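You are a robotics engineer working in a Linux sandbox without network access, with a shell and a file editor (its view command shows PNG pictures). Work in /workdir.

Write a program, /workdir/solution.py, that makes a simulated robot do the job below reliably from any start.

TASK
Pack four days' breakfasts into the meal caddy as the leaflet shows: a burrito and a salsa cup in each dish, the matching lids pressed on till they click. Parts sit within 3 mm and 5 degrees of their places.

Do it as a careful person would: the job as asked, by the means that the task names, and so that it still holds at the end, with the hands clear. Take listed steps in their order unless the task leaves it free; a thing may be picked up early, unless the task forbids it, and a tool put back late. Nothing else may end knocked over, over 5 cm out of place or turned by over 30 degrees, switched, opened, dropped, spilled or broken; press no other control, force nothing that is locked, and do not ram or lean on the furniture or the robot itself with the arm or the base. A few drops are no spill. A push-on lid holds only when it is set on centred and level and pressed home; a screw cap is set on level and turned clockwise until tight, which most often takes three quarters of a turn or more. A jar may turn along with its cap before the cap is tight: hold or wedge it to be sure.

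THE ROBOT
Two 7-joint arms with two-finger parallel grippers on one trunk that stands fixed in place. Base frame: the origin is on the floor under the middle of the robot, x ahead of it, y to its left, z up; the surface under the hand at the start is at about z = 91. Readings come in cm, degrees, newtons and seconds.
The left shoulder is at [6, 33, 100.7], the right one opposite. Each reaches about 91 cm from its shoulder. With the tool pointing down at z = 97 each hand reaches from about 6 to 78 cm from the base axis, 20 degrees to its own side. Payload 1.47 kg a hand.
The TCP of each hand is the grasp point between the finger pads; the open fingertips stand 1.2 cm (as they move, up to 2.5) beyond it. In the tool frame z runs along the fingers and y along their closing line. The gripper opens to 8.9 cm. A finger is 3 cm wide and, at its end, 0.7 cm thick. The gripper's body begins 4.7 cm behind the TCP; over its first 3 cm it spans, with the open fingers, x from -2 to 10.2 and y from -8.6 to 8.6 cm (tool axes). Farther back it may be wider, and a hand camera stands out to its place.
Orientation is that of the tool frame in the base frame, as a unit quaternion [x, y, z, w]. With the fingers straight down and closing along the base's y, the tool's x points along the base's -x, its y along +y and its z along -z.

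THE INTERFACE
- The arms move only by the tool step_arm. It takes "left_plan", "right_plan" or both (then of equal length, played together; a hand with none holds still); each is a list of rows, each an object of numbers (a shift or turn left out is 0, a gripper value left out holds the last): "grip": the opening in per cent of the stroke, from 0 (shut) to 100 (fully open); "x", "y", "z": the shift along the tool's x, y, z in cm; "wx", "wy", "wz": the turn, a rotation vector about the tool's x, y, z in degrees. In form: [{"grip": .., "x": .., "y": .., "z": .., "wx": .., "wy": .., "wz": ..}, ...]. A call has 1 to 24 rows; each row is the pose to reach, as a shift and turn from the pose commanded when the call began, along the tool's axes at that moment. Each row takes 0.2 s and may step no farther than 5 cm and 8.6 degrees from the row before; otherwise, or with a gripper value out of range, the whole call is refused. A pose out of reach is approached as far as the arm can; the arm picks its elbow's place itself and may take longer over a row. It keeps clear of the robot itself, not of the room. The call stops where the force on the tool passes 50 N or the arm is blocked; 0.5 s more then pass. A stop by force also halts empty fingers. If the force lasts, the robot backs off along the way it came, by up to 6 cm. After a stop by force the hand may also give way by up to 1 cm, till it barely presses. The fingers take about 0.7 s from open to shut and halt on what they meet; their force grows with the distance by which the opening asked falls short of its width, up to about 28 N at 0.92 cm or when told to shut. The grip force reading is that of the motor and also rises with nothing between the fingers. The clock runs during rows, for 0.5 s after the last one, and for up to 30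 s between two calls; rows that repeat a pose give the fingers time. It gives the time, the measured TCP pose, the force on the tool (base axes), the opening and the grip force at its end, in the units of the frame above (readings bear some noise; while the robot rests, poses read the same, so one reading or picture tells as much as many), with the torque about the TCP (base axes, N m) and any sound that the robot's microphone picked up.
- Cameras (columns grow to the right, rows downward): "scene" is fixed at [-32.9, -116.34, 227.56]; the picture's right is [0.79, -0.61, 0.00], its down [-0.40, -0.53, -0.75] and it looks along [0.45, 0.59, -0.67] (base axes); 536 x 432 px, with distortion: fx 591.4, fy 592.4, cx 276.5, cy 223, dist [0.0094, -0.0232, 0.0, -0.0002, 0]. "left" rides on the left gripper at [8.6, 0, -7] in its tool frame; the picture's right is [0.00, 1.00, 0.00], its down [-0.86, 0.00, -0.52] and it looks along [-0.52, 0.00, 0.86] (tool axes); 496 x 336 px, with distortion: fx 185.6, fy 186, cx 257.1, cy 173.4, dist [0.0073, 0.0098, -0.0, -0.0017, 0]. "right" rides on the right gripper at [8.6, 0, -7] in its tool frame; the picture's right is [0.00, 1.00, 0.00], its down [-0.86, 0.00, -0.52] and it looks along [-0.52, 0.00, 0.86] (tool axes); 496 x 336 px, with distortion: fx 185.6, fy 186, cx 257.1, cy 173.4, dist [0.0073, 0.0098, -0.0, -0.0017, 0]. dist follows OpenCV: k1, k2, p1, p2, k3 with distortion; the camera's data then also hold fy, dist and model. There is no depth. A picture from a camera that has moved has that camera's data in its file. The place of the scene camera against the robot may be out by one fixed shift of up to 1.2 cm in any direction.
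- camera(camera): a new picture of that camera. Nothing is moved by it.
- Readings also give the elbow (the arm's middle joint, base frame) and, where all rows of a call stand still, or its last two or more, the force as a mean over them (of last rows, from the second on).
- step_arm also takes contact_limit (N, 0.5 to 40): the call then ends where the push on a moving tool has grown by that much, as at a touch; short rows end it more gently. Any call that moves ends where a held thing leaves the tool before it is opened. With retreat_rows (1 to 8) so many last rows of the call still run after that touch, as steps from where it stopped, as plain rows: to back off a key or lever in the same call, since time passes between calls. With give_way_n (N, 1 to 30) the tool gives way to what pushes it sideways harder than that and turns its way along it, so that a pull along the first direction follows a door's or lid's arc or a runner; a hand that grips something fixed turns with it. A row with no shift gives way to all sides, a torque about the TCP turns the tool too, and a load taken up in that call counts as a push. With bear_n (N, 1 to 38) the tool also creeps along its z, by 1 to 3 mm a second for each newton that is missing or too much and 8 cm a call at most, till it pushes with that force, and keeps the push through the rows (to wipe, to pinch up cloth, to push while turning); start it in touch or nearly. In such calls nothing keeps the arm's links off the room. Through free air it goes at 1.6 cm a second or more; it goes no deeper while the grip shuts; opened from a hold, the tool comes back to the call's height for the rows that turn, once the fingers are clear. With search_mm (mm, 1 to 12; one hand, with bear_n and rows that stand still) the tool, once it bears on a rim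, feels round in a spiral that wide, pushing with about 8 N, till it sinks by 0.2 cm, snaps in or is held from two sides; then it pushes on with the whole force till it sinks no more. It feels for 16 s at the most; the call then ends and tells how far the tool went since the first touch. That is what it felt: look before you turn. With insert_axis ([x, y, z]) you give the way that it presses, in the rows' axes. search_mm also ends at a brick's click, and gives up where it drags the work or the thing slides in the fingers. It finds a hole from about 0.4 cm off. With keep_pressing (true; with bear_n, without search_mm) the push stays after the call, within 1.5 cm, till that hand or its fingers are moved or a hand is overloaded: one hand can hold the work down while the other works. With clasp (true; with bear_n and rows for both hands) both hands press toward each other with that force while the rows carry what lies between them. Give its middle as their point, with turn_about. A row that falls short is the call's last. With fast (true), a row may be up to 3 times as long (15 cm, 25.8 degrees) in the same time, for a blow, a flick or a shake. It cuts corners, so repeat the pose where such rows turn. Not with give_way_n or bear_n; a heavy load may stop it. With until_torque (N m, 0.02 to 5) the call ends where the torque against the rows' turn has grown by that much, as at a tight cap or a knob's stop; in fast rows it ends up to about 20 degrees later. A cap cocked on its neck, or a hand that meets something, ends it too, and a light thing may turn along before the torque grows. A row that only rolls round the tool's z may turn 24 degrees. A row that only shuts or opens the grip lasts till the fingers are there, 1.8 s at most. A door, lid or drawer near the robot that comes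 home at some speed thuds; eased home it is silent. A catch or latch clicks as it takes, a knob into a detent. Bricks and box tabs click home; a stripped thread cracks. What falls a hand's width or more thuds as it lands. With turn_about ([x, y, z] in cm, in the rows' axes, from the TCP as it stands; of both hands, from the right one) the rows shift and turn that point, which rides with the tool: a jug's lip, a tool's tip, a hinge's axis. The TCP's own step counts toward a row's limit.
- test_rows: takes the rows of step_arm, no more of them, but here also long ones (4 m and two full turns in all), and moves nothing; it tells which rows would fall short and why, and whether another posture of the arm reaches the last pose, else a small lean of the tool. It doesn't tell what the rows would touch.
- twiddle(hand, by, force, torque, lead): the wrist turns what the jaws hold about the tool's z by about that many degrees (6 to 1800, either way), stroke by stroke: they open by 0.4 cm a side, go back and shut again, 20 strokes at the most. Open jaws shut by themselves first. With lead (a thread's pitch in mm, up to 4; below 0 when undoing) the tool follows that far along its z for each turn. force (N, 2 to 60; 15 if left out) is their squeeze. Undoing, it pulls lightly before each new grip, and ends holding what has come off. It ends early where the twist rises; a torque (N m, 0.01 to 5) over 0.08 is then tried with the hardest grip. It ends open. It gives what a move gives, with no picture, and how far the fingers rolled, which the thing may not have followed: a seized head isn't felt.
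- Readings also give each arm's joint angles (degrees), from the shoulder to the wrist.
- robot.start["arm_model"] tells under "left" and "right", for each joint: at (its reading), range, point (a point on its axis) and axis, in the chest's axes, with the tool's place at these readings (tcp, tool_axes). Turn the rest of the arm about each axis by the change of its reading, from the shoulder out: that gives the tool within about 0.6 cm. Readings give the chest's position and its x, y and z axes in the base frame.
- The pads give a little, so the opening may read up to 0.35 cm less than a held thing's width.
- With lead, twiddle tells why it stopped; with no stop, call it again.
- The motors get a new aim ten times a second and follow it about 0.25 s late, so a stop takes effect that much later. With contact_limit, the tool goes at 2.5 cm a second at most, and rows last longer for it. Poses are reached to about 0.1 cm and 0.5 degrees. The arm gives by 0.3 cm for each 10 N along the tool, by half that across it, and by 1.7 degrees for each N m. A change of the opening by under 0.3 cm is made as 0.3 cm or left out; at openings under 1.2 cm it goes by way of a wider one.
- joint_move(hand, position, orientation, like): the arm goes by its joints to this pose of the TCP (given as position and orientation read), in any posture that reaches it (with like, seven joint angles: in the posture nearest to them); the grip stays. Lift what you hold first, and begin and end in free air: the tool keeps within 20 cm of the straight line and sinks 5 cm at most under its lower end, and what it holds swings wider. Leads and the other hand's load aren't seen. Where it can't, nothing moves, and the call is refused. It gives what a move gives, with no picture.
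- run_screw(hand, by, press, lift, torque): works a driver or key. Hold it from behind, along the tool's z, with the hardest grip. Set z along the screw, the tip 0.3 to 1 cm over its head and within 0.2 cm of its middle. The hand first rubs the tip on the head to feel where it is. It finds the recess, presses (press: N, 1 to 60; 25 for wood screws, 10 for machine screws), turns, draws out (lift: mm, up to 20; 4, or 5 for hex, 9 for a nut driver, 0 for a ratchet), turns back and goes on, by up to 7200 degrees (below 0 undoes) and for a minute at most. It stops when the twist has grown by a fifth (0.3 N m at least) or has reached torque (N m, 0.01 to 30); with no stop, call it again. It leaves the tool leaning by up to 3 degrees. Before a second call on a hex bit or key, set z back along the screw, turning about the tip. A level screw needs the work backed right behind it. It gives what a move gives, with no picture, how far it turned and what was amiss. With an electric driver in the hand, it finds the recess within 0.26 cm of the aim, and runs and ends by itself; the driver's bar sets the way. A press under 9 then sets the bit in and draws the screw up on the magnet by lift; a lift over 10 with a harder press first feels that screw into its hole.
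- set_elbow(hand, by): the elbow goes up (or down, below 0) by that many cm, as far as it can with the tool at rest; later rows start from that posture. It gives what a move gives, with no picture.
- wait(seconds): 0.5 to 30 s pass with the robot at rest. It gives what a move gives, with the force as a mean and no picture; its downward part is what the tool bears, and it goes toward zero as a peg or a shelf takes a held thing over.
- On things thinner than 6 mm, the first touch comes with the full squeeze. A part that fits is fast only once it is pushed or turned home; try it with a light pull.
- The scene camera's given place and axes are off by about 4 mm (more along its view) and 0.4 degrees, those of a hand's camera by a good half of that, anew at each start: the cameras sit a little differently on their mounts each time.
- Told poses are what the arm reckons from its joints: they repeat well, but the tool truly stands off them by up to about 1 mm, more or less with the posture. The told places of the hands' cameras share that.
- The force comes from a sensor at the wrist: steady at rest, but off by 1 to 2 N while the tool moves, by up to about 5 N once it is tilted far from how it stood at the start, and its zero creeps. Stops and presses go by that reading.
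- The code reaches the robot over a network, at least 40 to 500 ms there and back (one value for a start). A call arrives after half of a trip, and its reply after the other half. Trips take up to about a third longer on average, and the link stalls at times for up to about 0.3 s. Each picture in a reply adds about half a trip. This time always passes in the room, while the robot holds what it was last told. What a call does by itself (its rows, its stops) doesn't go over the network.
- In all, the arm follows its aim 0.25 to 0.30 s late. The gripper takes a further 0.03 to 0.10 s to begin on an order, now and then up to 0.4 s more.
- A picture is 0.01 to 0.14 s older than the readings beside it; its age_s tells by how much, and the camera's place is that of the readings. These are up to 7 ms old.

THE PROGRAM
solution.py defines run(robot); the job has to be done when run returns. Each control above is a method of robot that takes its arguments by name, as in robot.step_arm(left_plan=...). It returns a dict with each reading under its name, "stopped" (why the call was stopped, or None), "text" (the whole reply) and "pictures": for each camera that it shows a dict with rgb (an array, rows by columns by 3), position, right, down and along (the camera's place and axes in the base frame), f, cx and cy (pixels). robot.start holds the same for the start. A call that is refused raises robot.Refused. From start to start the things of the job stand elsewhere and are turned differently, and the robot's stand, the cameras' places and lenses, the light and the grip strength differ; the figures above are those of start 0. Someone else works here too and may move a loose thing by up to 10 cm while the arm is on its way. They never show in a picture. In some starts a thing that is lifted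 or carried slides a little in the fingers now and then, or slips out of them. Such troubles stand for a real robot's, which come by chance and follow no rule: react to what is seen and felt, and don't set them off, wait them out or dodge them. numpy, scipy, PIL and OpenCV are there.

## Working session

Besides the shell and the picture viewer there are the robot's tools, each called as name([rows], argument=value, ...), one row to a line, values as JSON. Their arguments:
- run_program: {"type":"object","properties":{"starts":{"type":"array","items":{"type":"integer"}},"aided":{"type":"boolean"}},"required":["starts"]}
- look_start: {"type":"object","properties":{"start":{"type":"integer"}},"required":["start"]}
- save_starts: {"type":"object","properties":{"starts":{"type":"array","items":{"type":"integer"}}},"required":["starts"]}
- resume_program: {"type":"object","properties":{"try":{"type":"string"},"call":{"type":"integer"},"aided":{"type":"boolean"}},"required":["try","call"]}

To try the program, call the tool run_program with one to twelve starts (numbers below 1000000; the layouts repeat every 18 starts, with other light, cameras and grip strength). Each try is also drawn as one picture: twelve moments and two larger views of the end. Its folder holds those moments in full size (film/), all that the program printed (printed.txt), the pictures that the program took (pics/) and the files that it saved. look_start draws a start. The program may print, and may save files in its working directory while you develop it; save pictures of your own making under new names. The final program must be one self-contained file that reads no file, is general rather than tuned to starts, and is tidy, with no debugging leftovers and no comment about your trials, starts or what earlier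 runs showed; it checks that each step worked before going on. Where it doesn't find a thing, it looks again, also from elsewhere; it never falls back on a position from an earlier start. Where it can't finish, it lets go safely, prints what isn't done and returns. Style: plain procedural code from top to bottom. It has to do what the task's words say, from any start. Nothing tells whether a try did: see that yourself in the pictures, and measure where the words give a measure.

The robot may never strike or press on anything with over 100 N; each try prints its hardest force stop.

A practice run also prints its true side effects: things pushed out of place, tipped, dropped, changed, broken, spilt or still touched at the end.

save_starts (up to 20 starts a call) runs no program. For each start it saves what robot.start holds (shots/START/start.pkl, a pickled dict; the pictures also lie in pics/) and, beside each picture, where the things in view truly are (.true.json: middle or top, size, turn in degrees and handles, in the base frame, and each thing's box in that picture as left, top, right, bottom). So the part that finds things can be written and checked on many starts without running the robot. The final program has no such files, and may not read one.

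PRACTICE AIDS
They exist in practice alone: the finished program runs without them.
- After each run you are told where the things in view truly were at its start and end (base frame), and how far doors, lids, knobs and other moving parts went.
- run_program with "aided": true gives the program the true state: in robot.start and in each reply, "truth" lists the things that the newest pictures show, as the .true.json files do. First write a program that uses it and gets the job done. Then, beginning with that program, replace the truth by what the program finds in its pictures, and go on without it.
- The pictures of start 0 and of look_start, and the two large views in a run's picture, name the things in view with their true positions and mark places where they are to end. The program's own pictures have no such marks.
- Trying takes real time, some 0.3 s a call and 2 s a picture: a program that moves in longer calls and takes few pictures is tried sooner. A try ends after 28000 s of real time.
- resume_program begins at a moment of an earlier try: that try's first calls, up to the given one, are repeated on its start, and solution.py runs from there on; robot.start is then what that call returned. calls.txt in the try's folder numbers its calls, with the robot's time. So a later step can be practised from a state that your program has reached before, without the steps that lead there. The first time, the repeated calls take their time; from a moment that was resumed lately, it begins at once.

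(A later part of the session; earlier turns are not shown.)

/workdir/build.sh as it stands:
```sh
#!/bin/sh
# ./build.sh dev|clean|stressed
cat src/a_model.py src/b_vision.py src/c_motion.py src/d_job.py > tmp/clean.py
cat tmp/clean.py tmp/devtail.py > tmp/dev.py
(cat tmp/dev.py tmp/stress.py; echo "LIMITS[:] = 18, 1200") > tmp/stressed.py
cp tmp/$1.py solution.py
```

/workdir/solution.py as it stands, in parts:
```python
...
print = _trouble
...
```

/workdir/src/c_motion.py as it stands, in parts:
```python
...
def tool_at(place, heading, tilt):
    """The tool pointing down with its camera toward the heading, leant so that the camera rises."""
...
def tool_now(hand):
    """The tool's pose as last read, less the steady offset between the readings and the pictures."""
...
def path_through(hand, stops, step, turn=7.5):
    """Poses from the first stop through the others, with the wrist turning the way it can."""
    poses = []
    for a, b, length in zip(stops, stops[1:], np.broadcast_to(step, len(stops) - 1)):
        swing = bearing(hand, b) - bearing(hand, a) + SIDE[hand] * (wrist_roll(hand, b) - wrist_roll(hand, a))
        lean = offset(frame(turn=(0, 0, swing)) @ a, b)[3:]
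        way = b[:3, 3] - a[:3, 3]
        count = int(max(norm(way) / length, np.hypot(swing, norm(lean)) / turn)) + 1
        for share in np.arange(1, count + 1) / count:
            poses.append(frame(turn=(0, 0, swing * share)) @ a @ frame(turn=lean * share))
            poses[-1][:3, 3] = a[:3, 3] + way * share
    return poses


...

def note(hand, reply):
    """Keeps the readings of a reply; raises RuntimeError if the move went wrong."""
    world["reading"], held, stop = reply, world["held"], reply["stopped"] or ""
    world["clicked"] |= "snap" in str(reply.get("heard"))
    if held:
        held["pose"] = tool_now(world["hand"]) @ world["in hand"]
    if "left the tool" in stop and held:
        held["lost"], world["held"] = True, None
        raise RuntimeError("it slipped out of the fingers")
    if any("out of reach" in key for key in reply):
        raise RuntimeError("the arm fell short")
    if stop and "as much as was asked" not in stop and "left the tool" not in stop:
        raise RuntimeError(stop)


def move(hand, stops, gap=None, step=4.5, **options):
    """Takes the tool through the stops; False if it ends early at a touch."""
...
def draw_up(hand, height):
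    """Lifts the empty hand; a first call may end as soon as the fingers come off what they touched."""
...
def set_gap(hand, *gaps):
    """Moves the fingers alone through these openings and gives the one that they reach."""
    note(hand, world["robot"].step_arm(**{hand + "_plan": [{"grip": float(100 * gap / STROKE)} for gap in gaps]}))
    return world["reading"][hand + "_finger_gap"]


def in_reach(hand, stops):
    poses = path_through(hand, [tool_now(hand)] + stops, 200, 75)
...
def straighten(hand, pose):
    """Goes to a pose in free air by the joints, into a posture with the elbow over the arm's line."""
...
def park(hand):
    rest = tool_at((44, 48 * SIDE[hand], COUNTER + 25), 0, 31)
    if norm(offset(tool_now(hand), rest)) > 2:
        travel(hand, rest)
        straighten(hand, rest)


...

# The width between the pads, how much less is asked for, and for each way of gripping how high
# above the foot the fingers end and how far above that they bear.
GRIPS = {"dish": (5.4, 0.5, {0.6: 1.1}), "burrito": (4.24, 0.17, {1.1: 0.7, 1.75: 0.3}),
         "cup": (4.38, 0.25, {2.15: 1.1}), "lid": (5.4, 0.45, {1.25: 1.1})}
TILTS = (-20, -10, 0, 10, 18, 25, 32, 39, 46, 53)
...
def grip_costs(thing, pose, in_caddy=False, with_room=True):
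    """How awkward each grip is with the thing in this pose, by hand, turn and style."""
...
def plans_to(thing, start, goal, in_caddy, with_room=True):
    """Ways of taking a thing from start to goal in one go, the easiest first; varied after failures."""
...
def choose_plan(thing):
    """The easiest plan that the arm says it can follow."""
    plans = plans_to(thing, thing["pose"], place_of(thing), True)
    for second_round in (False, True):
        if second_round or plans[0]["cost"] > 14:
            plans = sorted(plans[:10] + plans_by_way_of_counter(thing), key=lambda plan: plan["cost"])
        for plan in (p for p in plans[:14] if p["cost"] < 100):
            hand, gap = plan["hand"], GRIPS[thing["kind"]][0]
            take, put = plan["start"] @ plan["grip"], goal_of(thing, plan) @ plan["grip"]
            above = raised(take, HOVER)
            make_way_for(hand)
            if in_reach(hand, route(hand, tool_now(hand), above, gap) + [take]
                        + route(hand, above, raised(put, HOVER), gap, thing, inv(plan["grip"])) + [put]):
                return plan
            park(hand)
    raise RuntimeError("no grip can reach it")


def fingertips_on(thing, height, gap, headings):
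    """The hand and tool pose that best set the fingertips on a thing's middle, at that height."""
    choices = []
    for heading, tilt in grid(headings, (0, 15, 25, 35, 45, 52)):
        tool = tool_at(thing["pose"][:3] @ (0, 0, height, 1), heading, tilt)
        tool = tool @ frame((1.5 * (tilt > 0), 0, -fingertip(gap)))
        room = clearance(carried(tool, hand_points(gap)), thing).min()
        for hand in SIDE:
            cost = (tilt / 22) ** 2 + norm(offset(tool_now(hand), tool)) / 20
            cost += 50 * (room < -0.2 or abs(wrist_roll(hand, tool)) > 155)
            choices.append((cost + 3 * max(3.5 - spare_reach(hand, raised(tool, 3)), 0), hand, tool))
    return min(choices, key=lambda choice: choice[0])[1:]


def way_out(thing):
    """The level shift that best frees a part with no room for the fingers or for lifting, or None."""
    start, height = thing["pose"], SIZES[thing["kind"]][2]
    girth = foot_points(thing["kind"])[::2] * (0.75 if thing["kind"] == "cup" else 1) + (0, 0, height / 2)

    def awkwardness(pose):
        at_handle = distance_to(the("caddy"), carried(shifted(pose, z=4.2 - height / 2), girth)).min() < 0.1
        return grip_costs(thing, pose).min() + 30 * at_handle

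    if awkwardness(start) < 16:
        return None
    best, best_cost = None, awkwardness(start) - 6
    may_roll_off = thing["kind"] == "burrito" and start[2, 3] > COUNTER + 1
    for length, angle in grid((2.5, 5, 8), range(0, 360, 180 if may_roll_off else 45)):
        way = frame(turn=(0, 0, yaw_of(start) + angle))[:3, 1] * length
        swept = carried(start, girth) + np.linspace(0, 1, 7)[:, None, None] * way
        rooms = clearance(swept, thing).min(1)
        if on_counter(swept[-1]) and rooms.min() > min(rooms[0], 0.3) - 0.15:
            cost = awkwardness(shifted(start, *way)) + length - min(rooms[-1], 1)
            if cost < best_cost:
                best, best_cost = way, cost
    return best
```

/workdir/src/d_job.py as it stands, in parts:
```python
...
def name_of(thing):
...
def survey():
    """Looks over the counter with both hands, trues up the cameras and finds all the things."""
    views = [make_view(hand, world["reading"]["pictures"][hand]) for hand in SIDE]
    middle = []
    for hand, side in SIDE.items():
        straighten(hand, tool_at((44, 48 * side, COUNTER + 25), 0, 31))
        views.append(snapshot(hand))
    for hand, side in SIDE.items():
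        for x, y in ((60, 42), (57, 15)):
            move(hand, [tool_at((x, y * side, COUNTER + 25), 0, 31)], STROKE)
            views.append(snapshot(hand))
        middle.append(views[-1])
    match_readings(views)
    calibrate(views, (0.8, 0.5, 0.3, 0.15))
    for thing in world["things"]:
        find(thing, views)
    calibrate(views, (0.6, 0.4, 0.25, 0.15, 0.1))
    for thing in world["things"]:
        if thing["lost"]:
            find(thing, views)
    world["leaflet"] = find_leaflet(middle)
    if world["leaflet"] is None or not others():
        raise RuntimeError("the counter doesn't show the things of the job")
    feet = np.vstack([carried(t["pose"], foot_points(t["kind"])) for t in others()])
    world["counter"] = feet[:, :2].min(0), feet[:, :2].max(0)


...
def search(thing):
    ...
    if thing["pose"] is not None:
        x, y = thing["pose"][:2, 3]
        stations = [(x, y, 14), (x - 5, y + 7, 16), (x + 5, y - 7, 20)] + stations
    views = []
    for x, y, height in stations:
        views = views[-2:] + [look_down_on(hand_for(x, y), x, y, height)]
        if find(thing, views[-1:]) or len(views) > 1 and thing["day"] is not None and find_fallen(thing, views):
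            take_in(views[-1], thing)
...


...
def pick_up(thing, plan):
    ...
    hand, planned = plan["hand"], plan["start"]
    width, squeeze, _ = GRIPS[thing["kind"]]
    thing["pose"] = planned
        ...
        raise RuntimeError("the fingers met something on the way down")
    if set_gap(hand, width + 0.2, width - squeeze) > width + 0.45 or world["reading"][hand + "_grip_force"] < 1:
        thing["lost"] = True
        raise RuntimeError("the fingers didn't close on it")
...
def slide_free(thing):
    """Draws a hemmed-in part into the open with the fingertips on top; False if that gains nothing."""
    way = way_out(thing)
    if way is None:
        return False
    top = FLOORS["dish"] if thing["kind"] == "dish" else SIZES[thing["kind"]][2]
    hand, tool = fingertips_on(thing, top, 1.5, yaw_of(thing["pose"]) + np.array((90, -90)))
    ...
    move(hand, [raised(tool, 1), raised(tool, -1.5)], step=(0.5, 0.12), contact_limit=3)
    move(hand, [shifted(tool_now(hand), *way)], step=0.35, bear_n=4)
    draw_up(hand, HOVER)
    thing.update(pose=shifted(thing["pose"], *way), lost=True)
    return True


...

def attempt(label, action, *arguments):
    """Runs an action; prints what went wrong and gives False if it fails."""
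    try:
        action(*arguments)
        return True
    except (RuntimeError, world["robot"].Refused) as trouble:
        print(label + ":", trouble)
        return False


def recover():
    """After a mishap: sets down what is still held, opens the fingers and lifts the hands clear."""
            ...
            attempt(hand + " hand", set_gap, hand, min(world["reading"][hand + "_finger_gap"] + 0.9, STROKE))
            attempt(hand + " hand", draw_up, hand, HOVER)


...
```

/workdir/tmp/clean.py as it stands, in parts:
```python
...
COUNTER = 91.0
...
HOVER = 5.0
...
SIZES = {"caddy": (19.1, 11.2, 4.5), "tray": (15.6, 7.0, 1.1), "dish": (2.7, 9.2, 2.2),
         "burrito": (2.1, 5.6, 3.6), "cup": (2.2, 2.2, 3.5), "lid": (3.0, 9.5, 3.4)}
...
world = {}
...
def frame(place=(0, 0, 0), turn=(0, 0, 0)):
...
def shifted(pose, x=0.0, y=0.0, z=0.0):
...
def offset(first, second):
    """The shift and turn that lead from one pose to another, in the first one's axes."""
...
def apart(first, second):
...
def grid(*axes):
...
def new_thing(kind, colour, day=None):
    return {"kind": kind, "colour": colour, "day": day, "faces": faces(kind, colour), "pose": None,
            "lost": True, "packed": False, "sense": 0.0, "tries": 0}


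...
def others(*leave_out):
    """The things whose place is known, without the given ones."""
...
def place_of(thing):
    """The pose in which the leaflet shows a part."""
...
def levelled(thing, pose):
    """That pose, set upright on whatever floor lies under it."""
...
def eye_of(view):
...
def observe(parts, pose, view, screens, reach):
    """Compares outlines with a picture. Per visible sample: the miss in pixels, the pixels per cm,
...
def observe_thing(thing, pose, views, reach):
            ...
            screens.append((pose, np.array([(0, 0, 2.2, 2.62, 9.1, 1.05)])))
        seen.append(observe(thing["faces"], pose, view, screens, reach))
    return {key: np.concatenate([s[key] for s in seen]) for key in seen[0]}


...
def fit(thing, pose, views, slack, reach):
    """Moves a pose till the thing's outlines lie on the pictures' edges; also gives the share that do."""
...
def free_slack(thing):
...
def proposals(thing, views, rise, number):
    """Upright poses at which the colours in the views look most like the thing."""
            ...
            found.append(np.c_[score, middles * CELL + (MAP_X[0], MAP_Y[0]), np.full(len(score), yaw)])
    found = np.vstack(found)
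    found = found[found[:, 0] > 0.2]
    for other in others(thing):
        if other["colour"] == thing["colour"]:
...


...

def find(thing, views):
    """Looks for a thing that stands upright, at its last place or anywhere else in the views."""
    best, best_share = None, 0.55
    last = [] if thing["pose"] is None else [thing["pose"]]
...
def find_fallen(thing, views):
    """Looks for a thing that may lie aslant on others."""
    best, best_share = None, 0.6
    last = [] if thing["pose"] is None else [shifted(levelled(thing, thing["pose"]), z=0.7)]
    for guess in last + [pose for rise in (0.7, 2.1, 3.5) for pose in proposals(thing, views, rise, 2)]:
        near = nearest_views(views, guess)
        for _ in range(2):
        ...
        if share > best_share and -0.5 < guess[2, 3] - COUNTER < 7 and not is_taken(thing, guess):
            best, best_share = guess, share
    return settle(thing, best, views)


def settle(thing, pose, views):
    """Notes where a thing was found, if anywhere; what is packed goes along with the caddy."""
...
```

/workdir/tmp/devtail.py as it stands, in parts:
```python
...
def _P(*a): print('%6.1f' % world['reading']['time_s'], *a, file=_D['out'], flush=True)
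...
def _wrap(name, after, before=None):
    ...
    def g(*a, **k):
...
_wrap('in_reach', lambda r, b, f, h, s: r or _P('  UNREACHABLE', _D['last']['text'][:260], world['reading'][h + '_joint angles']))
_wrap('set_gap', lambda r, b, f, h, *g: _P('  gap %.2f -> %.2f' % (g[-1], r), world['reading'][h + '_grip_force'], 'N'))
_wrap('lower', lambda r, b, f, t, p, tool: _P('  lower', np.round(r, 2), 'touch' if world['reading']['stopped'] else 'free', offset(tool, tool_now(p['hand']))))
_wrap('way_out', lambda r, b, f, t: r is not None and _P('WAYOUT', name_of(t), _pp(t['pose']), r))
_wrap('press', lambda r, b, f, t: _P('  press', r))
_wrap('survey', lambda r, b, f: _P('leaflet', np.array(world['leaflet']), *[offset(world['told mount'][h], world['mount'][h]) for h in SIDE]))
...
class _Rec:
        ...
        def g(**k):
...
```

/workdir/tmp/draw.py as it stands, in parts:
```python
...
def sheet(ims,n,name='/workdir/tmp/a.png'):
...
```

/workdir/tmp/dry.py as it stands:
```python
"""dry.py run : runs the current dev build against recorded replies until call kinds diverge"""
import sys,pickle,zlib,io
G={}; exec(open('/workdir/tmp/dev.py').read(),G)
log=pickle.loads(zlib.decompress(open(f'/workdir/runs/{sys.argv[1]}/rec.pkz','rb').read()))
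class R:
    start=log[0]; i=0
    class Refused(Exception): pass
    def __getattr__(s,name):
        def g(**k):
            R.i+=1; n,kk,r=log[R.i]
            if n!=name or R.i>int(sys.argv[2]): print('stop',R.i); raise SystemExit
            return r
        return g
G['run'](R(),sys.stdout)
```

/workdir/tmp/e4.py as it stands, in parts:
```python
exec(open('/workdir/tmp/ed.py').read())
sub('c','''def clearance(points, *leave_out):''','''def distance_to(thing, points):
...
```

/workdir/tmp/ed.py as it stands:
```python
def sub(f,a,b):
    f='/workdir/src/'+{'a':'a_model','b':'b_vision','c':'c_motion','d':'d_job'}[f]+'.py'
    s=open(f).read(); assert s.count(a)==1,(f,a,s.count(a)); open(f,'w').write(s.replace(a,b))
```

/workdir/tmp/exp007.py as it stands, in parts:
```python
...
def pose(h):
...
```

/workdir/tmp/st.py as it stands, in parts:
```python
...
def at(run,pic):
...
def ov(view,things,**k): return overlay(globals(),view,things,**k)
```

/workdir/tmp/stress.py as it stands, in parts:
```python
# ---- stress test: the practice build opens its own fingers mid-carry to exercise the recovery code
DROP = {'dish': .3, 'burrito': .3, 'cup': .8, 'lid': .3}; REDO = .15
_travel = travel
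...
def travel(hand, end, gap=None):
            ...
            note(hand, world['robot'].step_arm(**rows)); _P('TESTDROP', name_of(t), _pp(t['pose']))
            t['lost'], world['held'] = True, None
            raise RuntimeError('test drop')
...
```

run_program(starts=[42,44], aided=true)

```text
start 42: the program crashed; ended at 330 s after 170 calls; force stops 0; side effects: none; picture: runs/015_start42/film.png
truly, at the start (base frame, cm): meal caddy middle [49.4, -8.2, 93.2], turned -94.0 degrees; red burrito dish middle [61.5, 35.9, 92.1], turned -91.0 degrees; yellow burrito dish middle [57.6, 19.6, 92.1], turned -87.0 degrees; green burrito dish middle [59.8, 53.7, 92.1], turned -55.0 degrees; blue burrito dish middle [58.0, 27.2, 92.1], turned -90.0 degrees; chilled burrito middle [39.4, 42.3, 93.2], turned 2.0 degrees; chilled burrito middle [39.4, 35.0, 93.2], turned -2.0 degrees; chilled burrito middle [39.4, 27.7, 93.2], turned 1.0 degrees; chilled burrito middle [39.5, 20.4, 93.2], turned -1.0 degrees; red salsa cup middle [33.2, -38.5, 92.7], turned -115.0 degrees; green salsa cup middle [43.2, -62.1, 92.7], turned 102.0 degrees; red salsa cup middle [37.6, -51.3, 92.7], turned -21.0 degrees; green salsa cup middle [31.2, -59.0, 92.7], turned 61.0 degrees; red dome lid middle [55.6, -41.4, 92.7], turned -93.0 degrees; yellow dome lid middle [61.3, -60.4, 92.7], turned -98.0 degrees; green dome lid middle [57.5, -32.5, 92.7], turned -90.0 degrees
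truly, at the end (base frame, cm): meal caddy middle [49.4, -8.2, 93.2], turned -94.0 degrees; red burrito dish middle [61.5, 35.9, 92.1], turned -91.0 degrees; yellow burrito dish middle [57.6, 19.6, 92.1], turned -87.0 degrees; green burrito dish middle [56.4, 54.3, 92.1], turned -55.0 degrees; blue burrito dish middle [58.0, 27.2, 92.1], turned -90.0 degrees; chilled burrito middle [40.4, 57.7, 92.7], turned 0.0 degrees; chilled burrito middle [39.4, 35.0, 93.2], turned -2.0 degrees; chilled burrito middle [39.4, 27.7, 93.2], turned 1.0 degrees; chilled burrito middle [39.5, 20.4, 93.2], turned -1.0 degrees; red salsa cup middle [33.2, -38.5, 92.7], turned -115.0 degrees; green salsa cup middle [43.2, -62.1, 92.7], turned 102.0 degrees; red salsa cup middle [38.4, -52.0, 92.9], turned 9.0 degrees; green salsa cup middle [32.8, -60.4, 92.9], turned 96.0 degrees; red dome lid middle [55.6, -41.4, 92.7], turned -93.0 degrees; yellow dome lid middle [68.7, -60.9, 92.7], turned -100.0 degrees; green dome lid middle [57.5, -32.5, 92.7], turned -90.0 degrees
Traceback (most recent call last):
  File "solution.py", line 1451, in run
    try: _run(rec)
         ~~~~^^^^^
  File "solution.py", line 1385, in run
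    pack()
    ~~~~^^
  File "solution.py", line 1501, in pack
    for st in [(x, y, 14), (x - 5, y + 7, 16), (x + 5, y - 7, 20)]: look_down_on(hand, *st)
                                                                    ~~~~~~~~~~~~^^^^^^^^^^^
  File "solution.py", line 912, in look_down_on
    travel(hand, within_reach(hand, pose, 4), None if world["held"] else STROKE)
    ~~~~~~^^^^^^^^^^^^^^^^^^^^^^^^^^^^^^^^^^^^^^^^^^^^^^^^^^^^^^^^^^^^^^^^^^^^^^
  File "solution.py", line 880, in travel
    move(hand, route(hand, tool_now(hand), end, opening, world["held"], world["in hand"]), gap)
    ~~~~^^^^^^^^^^^^^^^^^^^^^^^^^^^^^^^^^^^^^^^^^^^^^^^^^^^^^^^^^^^^^^^^^^^^^^^^^^^^^^^^^^^^^^^
  File "solution.py", line 1460, in move
    r = _move(hand, stops, gap, step, **k)
  File "solution.py", line 804, in move
    note(hand, world["robot"].step_arm(**rows_for(hand, poses[first:first + 24], gap), **options))
    ~~~~^^^^^^^^^^^^^^^^^^^^^^^^^^^^^^^^^^^^^^^^^^^^^^^^^^^^^^^^^^^^^^^^^^^^^^^^^^^^^^^^^^^^^^^^^^
  File "solution.py", line 795, in note
    raise RuntimeError("the arm fell short")
RuntimeError: the arm fell short

start 44: the program crashed; ended at 330 s after 183 calls; force stops 0; side effects: prep salsa is still touched; picture: runs/015_start44/film.png
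truly, at the start (base frame, cm): meal caddy middle [46.5, 7.0, 93.2], turned -90.0 degrees; red burrito dish middle [60.0, 50.1, 92.1], turned -95.0 degrees; yellow burrito dish middle [63.4, 24.8, 92.1], turned 3.0 degrees; green burrito dish middle [63.8, 65.9, 92.1], turned 2.0 degrees; blue burrito dish middle [59.8, 40.4, 92.1], turned -95.0 degrees; chilled burrito middle [38.6, 54.8, 93.2], turned -3.0 degrees; chilled burrito middle [38.0, 47.5, 93.2], turned -7.0 degrees; chilled burrito middle [37.4, 40.2, 93.2], turned -4.0 degrees; chilled burrito middle [36.9, 33.1, 93.2], turned -7.0 degrees; red salsa cup middle [38.9, -43.3, 92.7], turned -156.0 degrees; green salsa cup middle [37.9, -19.9, 92.7], turned -87.0 degrees; red salsa cup middle [32.7, -35.1, 92.7], turned 50.0 degrees; green salsa cup middle [33.9, -27.0, 92.7], turned 81.0 degrees; red dome lid middle [56.3, -26.9, 92.7], turned -88.0 degrees; yellow dome lid middle [65.6, -43.7, 92.7], turned -90.0 degrees; green dome lid middle [68.9, -17.4, 92.7], turned 95.0 degrees
truly, at the end (base frame, cm): meal caddy middle [46.5, 7.0, 93.2], turned -90.0 degrees; red burrito dish middle [60.0, 50.1, 92.1], turned -95.0 degrees; yellow burrito dish middle [63.4, 24.8, 92.1], turned 3.0 degrees; green burrito dish middle [61.4, 68.2, 92.1], turned 2.0 degrees; blue burrito dish middle [59.8, 40.4, 92.1], turned -95.0 degrees; chilled burrito middle [52.7, 70.9, 92.7], turned 0.0 degrees; chilled burrito middle [38.0, 47.5, 93.2], turned -7.0 degrees; chilled burrito middle [37.4, 40.2, 93.2], turned -4.0 degrees; chilled burrito middle [36.9, 33.1, 93.2], turned -7.0 degrees; red salsa cup middle [39.6, -44.3, 92.9], turned -134.0 degrees; green salsa cup middle [39.2, -20.2, 92.9], turned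 -69.0 degrees; red salsa cup middle [34.8, -33.9, 96.9], turned 97.0 degrees; green salsa cup middle [33.9, -27.0, 92.7], turned 81.0 degrees; red dome lid middle [56.3, -26.9, 92.7], turned -88.0 degrees; yellow dome lid middle [64.0, -42.4, 92.7], turned -91.0 degrees; green dome lid middle [68.9, -17.4, 92.7], turned 95.0 degrees
Traceback (most recent call last):
  File "solution.py", line 1451, in run
    try: _run(rec)
         ~~~~^^^^^
  File "solution.py", line 1385, in run
    pack()
    ~~~~^^
  File "solution.py", line 1499, in pack
    move(hand, [raised(low, 7)]); move(hand, [low], contact_limit=4); world['held'] = None; set_gap(hand, 6.5); draw_up(hand, 8)
                                  ~~~~^^^^^^^^^^^^^^^^^^^^^^^^^^^^^^
  File "solution.py", line 1460, in move
    r = _move(hand, stops, gap, step, **k)
  File "solution.py", line 804, in move
    note(hand, world["robot"].step_arm(**rows_for(hand, poses[first:first + 24], gap), **options))
    ~~~~^^^^^^^^^^^^^^^^^^^^^^^^^^^^^^^^^^^^^^^^^^^^^^^^^^^^^^^^^^^^^^^^^^^^^^^^^^^^^^^^^^^^^^^^^^
  File "solution.py", line 795, in note
    raise RuntimeError("the arm fell short")
RuntimeError: the arm fell short
```

```bash
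cd /workdir && for s in 42 44; do grep "BEFORE\|AFTER\|ROLLED\|CUP\|TROU\|gap 4" runs/015_start$s/out.txt | cut -c8-120 | sed 's/  */ /g'; done
```

```text
BEFORE WED dish ([59.8, 53.7, 92.1], -55.0, 0)
AFTER [-1.45 2.04 0. ] ([58.4, 55.7, 92.1], -55.0, 0)
BEFORE WED dish ([58.4, 55.7, 92.1], -55.0, 0)
AFTER [-2.04 -1.45 0. ] ([56.4, 54.3, 92.1], -55.0, 0)
BEFORE TUE lid ([61.3, -60.4, 92.7], -98.0, 0)
AFTER [0.34 2.48 0. ] ([70.2, -61.2, 92.7], -100.0, 0)
BEFORE TUE lid ([70.2, -61.2, 92.7], -100.0, 0)
AFTER [-2.46 0.44 0. ] ([68.7, -60.9, 92.7], -100.0, 0)
 gap 4.07 -> 4.25 3.1 N
 gap 4.49 -> 4.52 0.0 N
BEFORE MON burrito ([38.1, 55.3, 92.8], 0.0, 2)
AFTER [-0. 2.5 0. ] ([38.2, 57.6, 92.7], 0.0, 0)
BEFORE MON burrito ([38.2, 57.6, 92.7], 0.0, 0)
AFTER [ 2.5 -0.01 0. ] ([40.5, 57.6, 92.7], -1.0, 0)
BEFORE MON burrito ([40.5, 57.6, 92.7], -1.0, 0)
AFTER [ 0.01 -2.5 0. ] ([40.5, 55.6, 92.7], 0.0, 0)
ROLLED [ 0.01 -1. 0. ] ([40.6, 54.5, 93.0], 0.0, 32)
ROLLED [ 0.01 -1. 0. ] ([40.6, 48.9, 93.0], 0.0, 32)
ROLLED [-0. 1. 0.] ([40.6, 52.5, 92.8], 0.0, 0)
ROLLED [-0.01 1. -0. ] ([40.5, 57.8, 92.7], 0.0, 0)
ROLLED [-0.01 1. 0. ] ([40.4, 63.3, 92.7], 0.0, 0)
ROLLED [ 0.01 -1. 0. ] ([40.4, 57.7, 92.7], 0.0, 0)
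 gap 4.13 -> 4.33 3.6 N
CUP ([38.4, -52.0, 92.9], 9.0, 78)
 gap 4.13 -> 4.37 3.4 N
BEFORE WED dish ([63.8, 65.9, 92.1], 2.0, 0)
AFTER [-2.5 -0.08 0. ] ([61.4, 65.8, 92.1], 2.0, 0)
BEFORE WED dish ([61.4, 65.8, 92.1], 2.0, 0)
AFTER [-0.08 2.5 0. ] ([61.4, 68.2, 92.1], 2.0, 0)
BEFORE TUE lid ([65.6, -43.7, 92.7], -90.0, 0)
AFTER [0.01 2.5 0. ] ([65.6, -42.2, 92.7], -90.0, 0)
BEFORE TUE lid ([65.6, -42.2, 92.7], -90.0, 0)
AFTER [-2.5 0.04 0. ] ([64.0, -42.4, 92.7], -91.0, 0)
 gap 4.07 -> 4.25 7.7 N
 gap 4.49 -> 4.54 0.0 N
BEFORE WED burrito ([50.5, 67.2, 92.8], 0.0, 0)
AFTER [-0. 2.5 0. ] ([50.5, 69.4, 92.8], 0.0, 0)
BEFORE WED burrito ([50.5, 69.4, 92.8], 0.0, 0)
AFTER [2.5 0.02 0. ] ([52.8, 69.5, 92.8], 0.0, 0)
BEFORE WED burrito ([52.8, 69.5, 92.8], 0.0, 0)
AFTER [ 0. -2.5 0. ] ([52.8, 67.2, 92.8], -1.0, 0)
ROLLED [-0.02 -1. -0. ] ([52.7, 61.9, 92.8], -1.0, 0)
ROLLED [-0.01 -1. -0. ] ([52.7, 56.2, 92.8], -1.0, 0)
ROLLED [0.01 1. 0. ] ([52.7, 61.8, 92.8], -1.0, 0)
ROLLED [ 0. 1. -0.] ([52.7, 67.2, 92.8], 0.0, 0)
ROLLED [-0. 1. -0.] ([52.6, 72.4, 92.7], 0.0, 0)
ROLLED [-0.01 -1. -0. ] ([52.7, 70.9, 92.7], 0.0, 0)
 gap 4.13 -> 4.36 5.7 N
CUP ([39.6, -44.3, 92.9], -134.0, 78)
 gap 4.13 -> 4.36 5.7 N
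CUP ([39.2, -20.2, 92.9], -69.0, 78)
 gap 4.13 -> 4.36 5.8 N
```

```bash
cd /workdir
python3 - <<'E'
import pickle,zlib
for s in (42,44):
    log=pickle.loads(zlib.decompress(open(f'/workdir/runs/015_start{s}/rec.pkz','rb').read()))
    for n,k,r in log[-4:]:
        print(n,[r.get('right_'+q) for q in ('position','joint angles')],[v for kk,v in r.items() if 'reach' in kk])
E
for s in 42 44; do python3 tmp/replay.py 015_start$s runs/015_start$s/solution.py 999 >/dev/null 2>&1 & done; wait; grep -h -B3 CUP runs/015_start4[24]/out.txt | grep "pic\|CUP"
```

```text
camera [None, None] []
step_arm [[32.0, -51.88, 106.88], [55.9, -66.3, -42.4, 127.4, 128.3, -78.4, -158.8]] []
camera [None, None] []
step_arm [[35.82, -65.03, 110.75], [75.6, -71.9, -50.1, 94.4, 113.6, -94.8, -175.6]] ['row 4 (row 4: joint 6, 7 at its end (1 is at the shoulder); short by 1.1 cm and 0.0 degrees)']
camera [None, None] []
step_arm [[32.67, -35.15, 100.53], [-27.2, -44.7, 17.1, 145.9, 12.1, 77.9, -17.1]] []
step_arm [[32.7, -35.11, 102.21], [-15.6, -86.6, -26.8, 178.9, 23.7, 52.3, -65.4]] []
step_arm [[32.68, -35.15, 98.46], [-71.5, -78.5, 14.8, 178.1, 71.2, 94.2, -104.3]] ["row 2 (row 2: the arm would meet the robot's body; short by 3.2 cm and 0.0 degrees)"]
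 300.1   pic 39 call 151
 302.0   pic 40 call 153
 304.8   pic 41 call 155
 304.8 CUP ([38.4, -52.0, 92.9], 9.0, 78)
 276.1   pic 39 call 151
 277.2   pic 40 call 153
 279.6   pic 41 call 155
 279.6 CUP ([39.6, -44.3, 92.9], -134.0, 78)
 306.4   pic 44 call 169
 308.3   pic 45 call 171
 310.6   pic 46 call 173
 310.6 CUP ([39.2, -20.2, 92.9], -69.0, 78)
```

```bash
cd /workdir && cat > tmp/e5.py <<'E'
exec(open('/workdir/tmp/ed.py').read())
sub('b','''        seen.append(observe(thing["faces"], pose, view, screens, reach))''',
'''        parts = thing["faces"] if pose[2, 2] > 0.7 else [(points, colour, 2) for points, colour, _ in thing["faces"]]
        seen.append(observe(parts, pose, view, screens, reach))''')
sub('b','''    """Looks for a thing that may lie aslant on others."""
    best, best_share = None, 0.6
    last = [] if thing["pose"] is None else [shifted(levelled(thing, thing["pose"]), z=0.7)]
    for guess in last + [pose for rise in (0.7, 2.1, 3.5) for pose in proposals(thing, views, rise, 2)]:
''','''    """Looks for a thing that may lie aslant on others, or for a cup on its side."""
    best, best_share = None, 0.6
    guesses = [] if thing["pose"] is None else [shifted(levelled(thing, thing["pose"]), z=0.7)]
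    guesses += [pose for rise in (0.7, 2.1, 3.5) for pose in proposals(thing, views, rise, 2)]
    if thing["kind"] == "cup":
        guesses += [pose @ frame((0, 0, 3.2), (0, 0, yaw)) @ frame(turn=(78, 0, 0)) @ frame((0, 0, -1.6))
                    for rise in (-1.4, 0.7, 2.1) for pose in proposals(thing, views, rise, 1) for yaw in range(0, 360, 60)]
    for guess in guesses:
''')
E
python3 tmp/e5.py; ./build.sh dev; cat > tmp/t3.py <<'E'
exec(open('/workdir/tmp/st.py').read())
ims=[]
for run,pics in [('015_start42',(39,40,41)),('015_start44',(39,40,41)),('015_start44',(44,45,46)),('015_start42',(44,45)),('013_start60',(104,105,106))]:
  for n in (2,3)[:len(pics)-1]:
    vs=[at(run,p) for p in pics[:n]]; t=min([t for t in world['things'] if t['kind']=='cup' and t['lost']],key=lambda t:apart(t['pose'],vs[0]['tool']@frame((-4,0,0))))
    x=min([x for x in world['truth'] if x['name'].endswith('cup')],key=lambda x:norm(np.array(x['centre'][:2])-t['pose'][:2,3]))
    t0=time.time(); u=find(t,vs[-1:]); r=u or find_fallen(t,vs)
    print(run,n,name_of(t),u,r,(t['pose']@(0,0,1.75,1))[:3]-x['centre'],np.degrees(np.arccos(t['pose'][2,2])).round(),x['tilt'],fit(t,t['pose'],vs,free_slack(t),.15)[1].round(2),round(time.time()-t0,1))
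    if r: 
        p=plans_to(t,t['pose'],frame((*t['pose'][:2,3],91)),False)[0]; T=p['start']@p['grip']; print('   ',p['cost'],p['hand'],T[2,:3],grip_costs(t,t['pose']).min(),way_out(t))
    ims.append(ov(vs[-1],[t],zoom=4,crop=(240,240)))
sheet(ims,5)
E
python3 tmp/t3.py
```

```text
015_start42 2 MON cup False True [ 0.04 -0.07 -0.26] 79.0 78 0.64 1.0
    271.865331580081 right [-0.18 -0.81 -0.55] 144.690704668432 [0.89 7.95 0.  ]
015_start42 3 MON cup True True [ 0.49 -0.47 -0.15] nan 78 0.58 0.1
    0.00604359002443335 right [ 0. -0. -1.] 0.0018393201286069961 None/workdir/tmp/t3.py:8: RuntimeWarning: invalid value encountered in arccos
  print(run,n,name_of(t),u,r,(t['pose']@(0,0,1.75,1))[:3]-x['centre'],np.degrees(np.arccos(t['pose'][2,2])).round(),x['tilt'],fit(t,t['pose'],vs,free_slack(t),.15)[1].round(2),round(time.time()-t0,1))
Traceback (most recent call last):
  File "/workdir/tmp/t3.py", line 5, in <module>
    vs=[at(run,p) for p in pics[:n]]; t=min([t for t in world['things'] if t['kind']=='cup' and t['lost']],key=lambda t:apart(t['pose'],vs[0]['tool']@frame((-4,0,0))))
                                        ~~~^^^^^^^^^^^^^^^^^^^^^^^^^^^^^^^^^^^^^^^^^^^^^^^^^^^^^^^^^^^^^^^^^^^^^^^^^^^^^^^^^^^^^^^^^^^^^^^^^^^^^^^^^^^^^^^^^^^^^^^^^^^^
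  File "/workdir/tmp/t3.py", line 5, in <lambda>
    vs=[at(run,p) for p in pics[:n]]; t=min([t for t in world['things'] if t['kind']=='cup' and t['lost']],key=lambda t:apart(t['pose'],vs[0]['tool']@frame((-4,0,0))))
                                                                                                                        ~~~~~^^^^^^^^^^^^^^^^^^^^^^^^^^^^^^^^^^^^^^^^^
  File "<string>", line 65, in apart
TypeError: 'NoneType' object is not subscriptable
```

View /workdir/tmp/a.png

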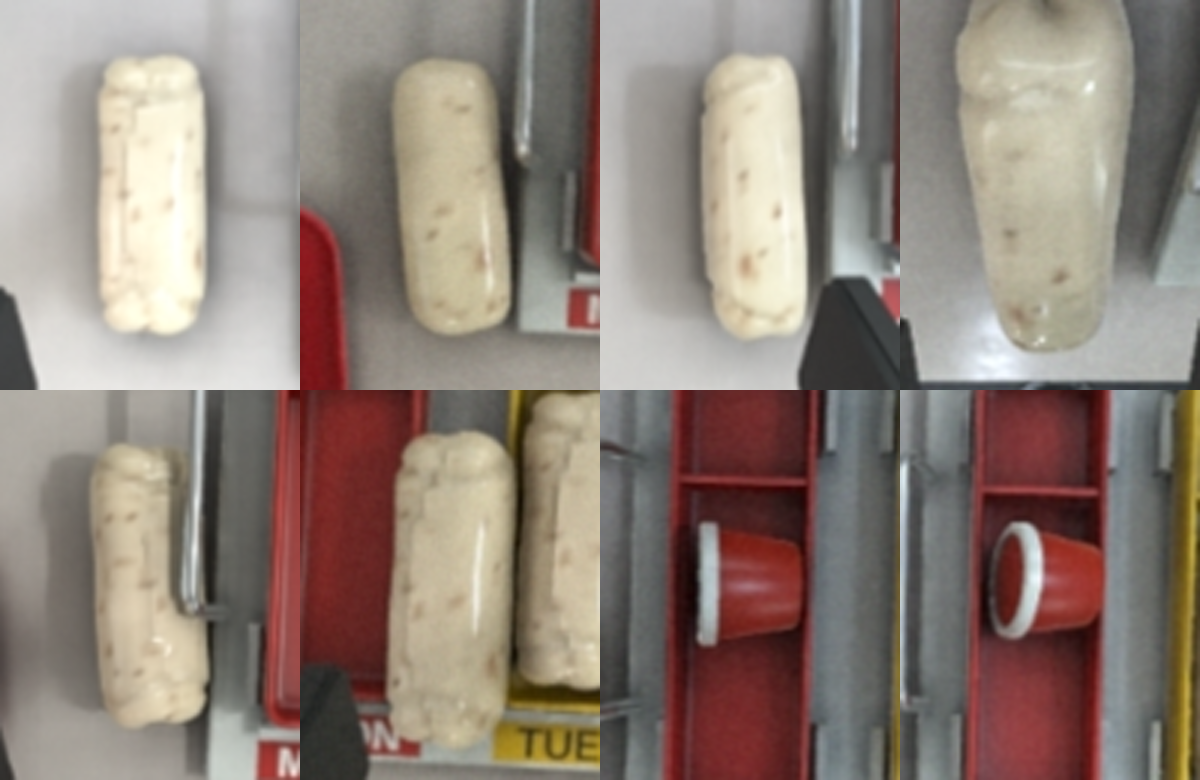

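```bash
cd /workdir && cat > tmp/e6.py <<'E'
exec(open('/workdir/tmp/ed.py').read())
sub('b','''def find(thing, views):
    """Looks for a thing that stands upright, at its last place or anywhere else in the views."""
    best, best_share = None, 0.55''','''def find(thing, views, least_share=0.55):
    """Looks for a thing that stands upright, at its last place or anywhere else in the views."""
    best, best_share = None, least_share''')
sub('b','''            best, best_share = guess, share
    return settle(thing, best, views)''','''            best, best_share = guess, share
    if best is not None and best[2, 2] > 0.997 and abs(levelled(thing, best)[2, 3] - best[2, 3]) < 0.35:
        best = levelled(thing, best)
    return settle(thing, best, views)''')
sub('d','''    views = []
    for x, y, height in stations:''','''    views, may_have_fallen = [], thing["day"] is not None
    least_share = 0.74 if may_have_fallen and thing["tries"] < 8 else 0.55
    for x, y, height in stations:''')
sub('d','''find(thing, views[-1:]) or len(views) > 1 and thing["day"] is not None and find_fallen''','''find(thing, views[-1:], least_share) or may_have_fallen and len(views) > 1 and find_fallen''')
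E
python3 tmp/e6.py; ./build.sh dev; sed -i "s/and t\['lost'\]\]/and t['lost'] and t['pose'] is not None]/; s/u=find(t,vs\[-1:\])/u=find(t,vs[-1:],.74)/; s/^    if r: /    if r:\n        t['pose']=t['pose']; g,st=grips_for('cup'); T=t['pose']@g; k=np.argmin(T[:,9,2,2]); print('   best53',T[k,9,2,:3],clearance(carried(T[k,9],hand_points(5)),t).min(),spare_reach('right',raised(T[k,9],6)),wrist_roll('right',T[k,9]))/" tmp/t3.py; python3 tmp/t3.py
```

```text
015_start42 2 MON cup False True [ 0.04 -0.07 -0.26] 79.0 78 0.64 0.9
   best53 [-0.44  0.07 -0.89] -0.06864814143729348 40.15906847975894 -179.16522558414408
    271.865331580081 right [-0.18 -0.81 -0.55] 144.690704668432 [0.89 7.95 0.  ]
015_start42 3 MON cup False True [-0.02  0.01  0.04] 78.0 78 0.67 1.3
   best53 [-0.42 -0.03 -0.91] 0.4344959066529128 39.17010547427074 179.938041414292
    208.72476229066754 right [-0.14  0.83 -0.54] 119.82830561092153 [2.97 7.43 0.  ]
015_start44 2 MON cup False True [-0.12  0.01 -0.34] 81.0 78 0.79 0.8
   best53 [-0.47  0.03 -0.88] -0.12158507696958054 42.52616524105629 -173.16496412780998
    120.46639766501747 left [-0.55 -0.22 -0.8 ] 21.762260650568987 None
015_start44 3 MON cup False True [-0.2   0.08 -0.06] 78.0 78 0.68 1.2
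   best53 [-0.43  0.02 -0.9 ] 0.33648401139237194 41.07286028366316 -172.9028216100187
    57.218485059863454 left [-0.52 -0.23 -0.83] 10.209934229301812 None
015_start44 2 TUE cup True True [-5.28 -6.86 -0.15] 0.0 78 0.96 0.0
   best53 [ 0.8 -0.  -0.6] 1.324159820609785 26.233388592967856 -109.78274816010179
    0.0432049899231337 right [ 0.  0. -1.] 0.023223647144200475 None
015_start44 3 TUE cup True True [-5.26 -6.81 -0.15] 0.0 78 0.97 0.0
   best53 [ 0.8  0.  -0.6] 1.3513819230565842 15.360527551357137 176.34483659416605
    0.0442696468805472 right [ 0. -0. -1.] 0.0249537593596738 None
015_start42 2 TUE cup False True [-0.09 -0.1  -0.05] 74.0 78 0.35 0.8
   best53 [-0.36 -0.11 -0.93] 0.30093496595830516 33.907525404597095 118.10281293090998
    10.218932579838864 right [-0.36 -0.11 -0.93] 4.1186465488050885 None
013_start60 2 MON cup False False [ 0.   -2.26  4.84] 0.0 78 0.0 0.9
013_start60 3 MON cup False True [  6.24 -37.16   2.96] 91.0 78 0.56 1.1
   best53 [-0.61 -0.   -0.79] 2.6503572834083284 29.876871681635365 147.86255068028441
    9.516588714087169 right [-0.7  -0.   -0.71] 3.9310584678224387 None
```

View /workdir/tmp/a.png

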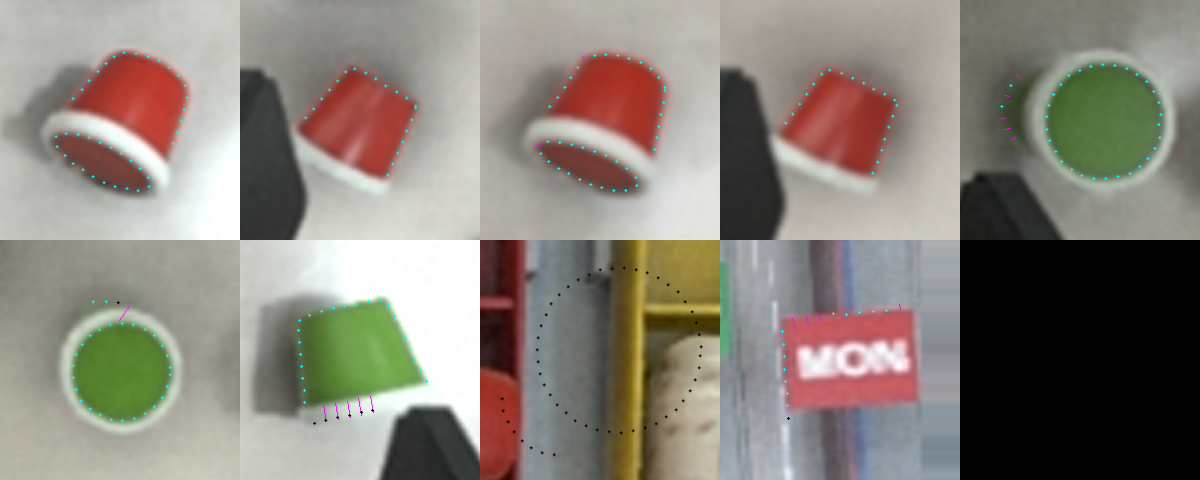

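```bash
cd /workdir && cat > tmp/e7.py <<'E'
exec(open('/workdir/tmp/ed.py').read())
sub('b','''        parts = thing["faces"] if pose[2, 2] > 0.7 else [(points, colour, 2) for points, colour, _ in thing["faces"]]
''','''        parts = thing["faces"]
        if thing["kind"] == "cup" and pose[2, 2] < 0.7:
            from_behind = offset(pose, eye_of(view))[2] < 5
            parts = [(points, colour, 1) for points, colour, _ in parts[int(from_behind):]]
''')
sub('b','''    found = np.vstack(found)
    found = found[found[:, 0] > 0.2]
''','''    found = np.vstack(found)
''')
sub('b','''    poses = []
    while len(found) and''','''    poses, found = [], found[found[:, 0] > 0.15]
    while len(found) and''')
sub('c','''tool_at(thing["pose"][:3] @ (0, 0, height, 1), heading, tilt)''','''tool_at(thing["pose"][:3] @ (0, 0, half, 1) + (0, 0, height - half), heading, tilt)''')
sub('c','''    choices = []
    for heading, tilt in grid(headings''','''    choices, half = [], SIZES[thing["kind"]][2] / 2
    for heading, tilt in grid(headings''')
sub('a','"lost": True, "packed": False,','"lost": True, "packed": False, "rolled": False,')
sub('c','''        held["lost"], world["held"] = True, None
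''','''        held["lost"], held["rolled"], world["held"] = True, held["kind"] == "burrito", None
''')
sub('c','''    plans = plans_to(thing, thing["pose"], place_of(thing), True)
    for second_round in (False, True):
        if second_round or plans[0]["cost"] > 14:''','''    plans = [] if thing["rolled"] else plans_to(thing, thing["pose"], place_of(thing), True)
    for second_round in (False, True):
        if second_round or plans and plans[0]["cost"] > 14:''')
sub('c','''# The width between the pads, how much less is asked for, and for each way of gripping how high
# above the foot the fingers end and how far above that they bear.
GRIPS = {"dish": (5.4, 0.5, {0.6: 1.1}), "burrito": (4.24, 0.17, {1.1: 0.7, 1.75: 0.3}),
         "cup": (4.38, 0.25, {2.15: 1.1}), "lid": (5.4, 0.45, {1.25: 1.1})}''',
'''# The width between the pads, how much less is asked for in turn till they hold, and for each way of
# gripping how high above the foot the fingers end and how far above that they bear.
GRIPS = {"dish": (5.4, [0.5], {0.6: 1.1}), "burrito": (4.24, [0.11, 0.18, 0.35, 0.55, 0.75], {1.1: 0.7, 1.75: 0.3}),
         "cup": (4.38, [0.25, 0.4], {2.15: 1.1}), "lid": (5.4, [0.45], {1.25: 1.1})}''')
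sub('c','''        travel(hand, rest)
        straighten(hand, rest)''','''        if attempt(hand + " hand", travel, hand, rest) or tool_now(hand)[2, 3] > COUNTER + 15:
            straighten(hand, rest)
        else:
            raise RuntimeError("the " + hand + " hand can't make way")''')
ATT='''def attempt(label, action, *arguments):
    """Runs an action; prints what went wrong and gives False if it fails."""
    try:
        action(*arguments)
        return True
    except (RuntimeError, world["robot"].Refused) as trouble:
        print(label + ":", trouble)
        return False


'''
sub('d',ATT,''); sub('c','def note(hand, reply):',ATT+'def note(hand, reply):')
sub('d','''            attempt(hand + " hand", draw_up, hand, HOVER)
''','''            attempt(hand + " hand", draw_up, hand, HOVER + 3)
        attempt(hand + " hand", park, hand)
''')
sub('d','''    width, squeeze, _ = GRIPS''','''    width, squeezes, _ = GRIPS''')
sub('d','''    if set_gap(hand, width + 0.2, width - squeeze) > width + 0.45 or world["reading"][hand + "_grip_force"] < 1:
''','''    for squeeze in squeezes:
        gap, force = set_gap(hand, width + 0.2, width - squeeze)
        if force > 2.6:
            break
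    if gap > width + 0.45 or force < 1:
''')
sub('c','''and gives the one that they reach."""''','''; gives the one that they reach and their force."""''')
sub('c','openings ; gives','openings; gives')
sub('c','''    return world["reading"][hand + "_finger_gap"]


def in_reach''','''    return world["reading"][hand + "_finger_gap"], world["reading"][hand + "_grip_force"]


def in_reach''')
sub('d','''    """Draws a hemmed-in part into the open with the fingertips on top; False if that gains nothing."""
    way = way_out(thing)
    if way is None:
        return False
''','''    """With the fingertips on top, draws a hemmed-in part into the open, and rocks a burrito that may
    have rolled till it lies flat; False if neither is called for."""
    way = way_out(thing)
    rocking = (2, -2, 2, 0) if thing["rolled"] and thing["pose"][2, 3] < COUNTER + 0.35 else ()
    if not way.any() and not rocking:
        return False
''')
sub('d','''    move(hand, [shifted(tool_now(hand), *way)], step=0.35, bear_n=4)
    draw_up(hand, HOVER)
    thing.update(pose=shifted(thing["pose"], *way), lost=True)''','''    end = shifted(tool_now(hand), *way)
    move(hand, [end] + [end @ frame((0, side, 0)) for side in rocking], step=1.1 if rocking else 0.4, bear_n=4)
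    draw_up(hand, HOVER)
    thing.update(pose=shifted(thing["pose"], *way), lost=True, rolled=thing["rolled"] and not rocking)''')
sub('c','''or for lifting, or None."""''','''or for lifting, if any."""''')
sub('c','''    if awkwardness(start) < 16:
        return None
    best, best_cost = None, awkwardness(start) - 6
''','''    best, best_cost = np.zeros(3), awkwardness(start) - 6
    if best_cost < 10:
        return best
''')
sub('d','''    if thing["lost"]:
        return False
    goal = place_of(thing)''','''    if thing["lost"] or thing["rolled"]:
        return False
    goal = place_of(thing)''')
s=open('/workdir/tmp/devtail.py').read()
s=s.replace("r is not None and _P('WAYOUT'","r.any() and _P('WAYOUT'").replace("% (g[-1], r)","% (g[-1], r[0])").replace("_wrap('press',","_wrap('slide_free', lambda r, b, f, t: r and _P('SLIDE', name_of(t), t['rolled']))\n_wrap('press',")
open('/workdir/tmp/devtail.py','w').write(s)
s=open('/workdir/tmp/stress.py').read()
s=s.replace("t['lost'], world['held'] = True, None","t['lost'], t['rolled'], world['held'] = True, t['kind'] == 'burrito', None").replace("'cup': .8","'cup': .5").replace("REDO = .15","REDO = .06")
open('/workdir/tmp/stress.py','w').write(s)
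E
python3 tmp/e7.py; ./build.sh dev; python3 tmp/t3.py | grep -v "^   "; cat tmp/t_survey.py | head -30
```

```text
015_start42 2 MON cup False True [ 0.02 -0.05 -0.17] 79.0 78 0.92 0.9
015_start42 3 MON cup False True [-0.02  0.01  0.05] 78.0 78 0.93 1.3
015_start44 2 MON cup False True [-0.15  0.03 -0.29] 80.0 78 0.92 0.9
015_start44 3 MON cup False True [-0.2   0.08 -0.05] 78.0 78 0.94 1.2
015_start44 2 TUE cup True True [-5.28 -6.86 -0.15] 0.0 78 0.96 0.0
015_start44 3 TUE cup True True [-5.26 -6.81 -0.15] 0.0 78 0.97 0.0
015_start42 2 TUE cup False True [-0.05 -0.11 -0.1 ] 77.0 78 0.86 0.8
013_start60 2 MON cup False False [ 0.   -2.26  4.84] 0.0 78 0.0 0.9
013_start60 3 MON cup False False [ 0.   -2.26  4.84] 0.0 78 0.0 1.1
import sys,time,pickle; sys.path.insert(0,'/workdir/tmp')
exec(open('/workdir/src/a_model.py').read()+open('/workdir/src/b_vision.py').read())
from truth import truth
np.set_printoptions(suppress=True,precision=2,linewidth=200)
def setup(L):
    world.clear(); world.update({'told mount':{},'mount':{}}); views=[]
    world['things']=[new_thing('caddy','white'),new_thing('tray','red')]+[new_thing(k,c,d) for k in STEPS for d,c in enumerate(STEPS[k])]
    for tag,h,p,r in L:
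        world['reading']=r
        if h not in world['mount']:
            world['told mount'][h]=world['mount'][h]=inv(frame(r[h+'_position'],Rotation.from_quat(r[h+'_orientation']).as_rotvec(degrees=True)))@camera_pose(p)
        views.append(make_view(h,p))
    return views
def errs(st):
    out=[]
    for t in world['things']:
        if t['lost']: out.append('%s:LOST'%t['kind']); continue
        c=[x for x in truth(st%18) if x['name'].split()[-1]==t['kind'] and norm(np.array(x['centre'][:2])-t['pose'][:2,3])<3]
        if c:
            e=t['pose'][:2,3]-c[0]['centre'][:2]; a=wrapped(yaw_of(t['pose'])-c[0]['yaw'])
            if t['kind']=='cup': a=0
            if t['kind']=='burrito': a=a%180-90
            out.append('%s %.2f(%d,%d,%.0f)'%(t['kind'][:2],t['grade'],round(e[0]*10),round(e[1]*10),a)+(' s%.2f'%t['sense'] if t['sense'] else ''))
        else: out.append('%s %.2f?(%.0f,%.0f,%.0f)'%(t['kind'][:2],t['grade'],*t['pose'][:2,3],yaw_of(t['pose']))+(' s%.2f'%t['sense'] if t['sense'] else ''))
    return ' '.join(out)
if __name__=='__main__':
  for st in map(int,sys.argv[1:]):
    views=setup(pickle.load(open(f'/workdir/runs/008_start{st}/log.pkl','rb'))); t0=time.time()
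    calibrate(views,(.8,.5,.3,.15)); m0=[offset(world['told mount'][h],world['mount'][h]) for h in SIDE]; t1=time.time()
    for t in world['things']: find(t,views)
```

```bash
cd /workdir && ./build.sh stressed && python3 tmp/dry.py 013_start52 40 | tail -4
```

```text
  56.9   fingers [-0.01 -0.    0.    0.05 -0.05] 0.96 0.96
  56.9   held  est-true [-0.04  0.   -0.05] dyaw 0.6 tilt 0
  56.9   follow caddy [ 0.14 -0.05 -0.21] 0.82 est-true [-0.05 -0.19  0.05] dyaw -0.4 tilt 0
stop 41
```

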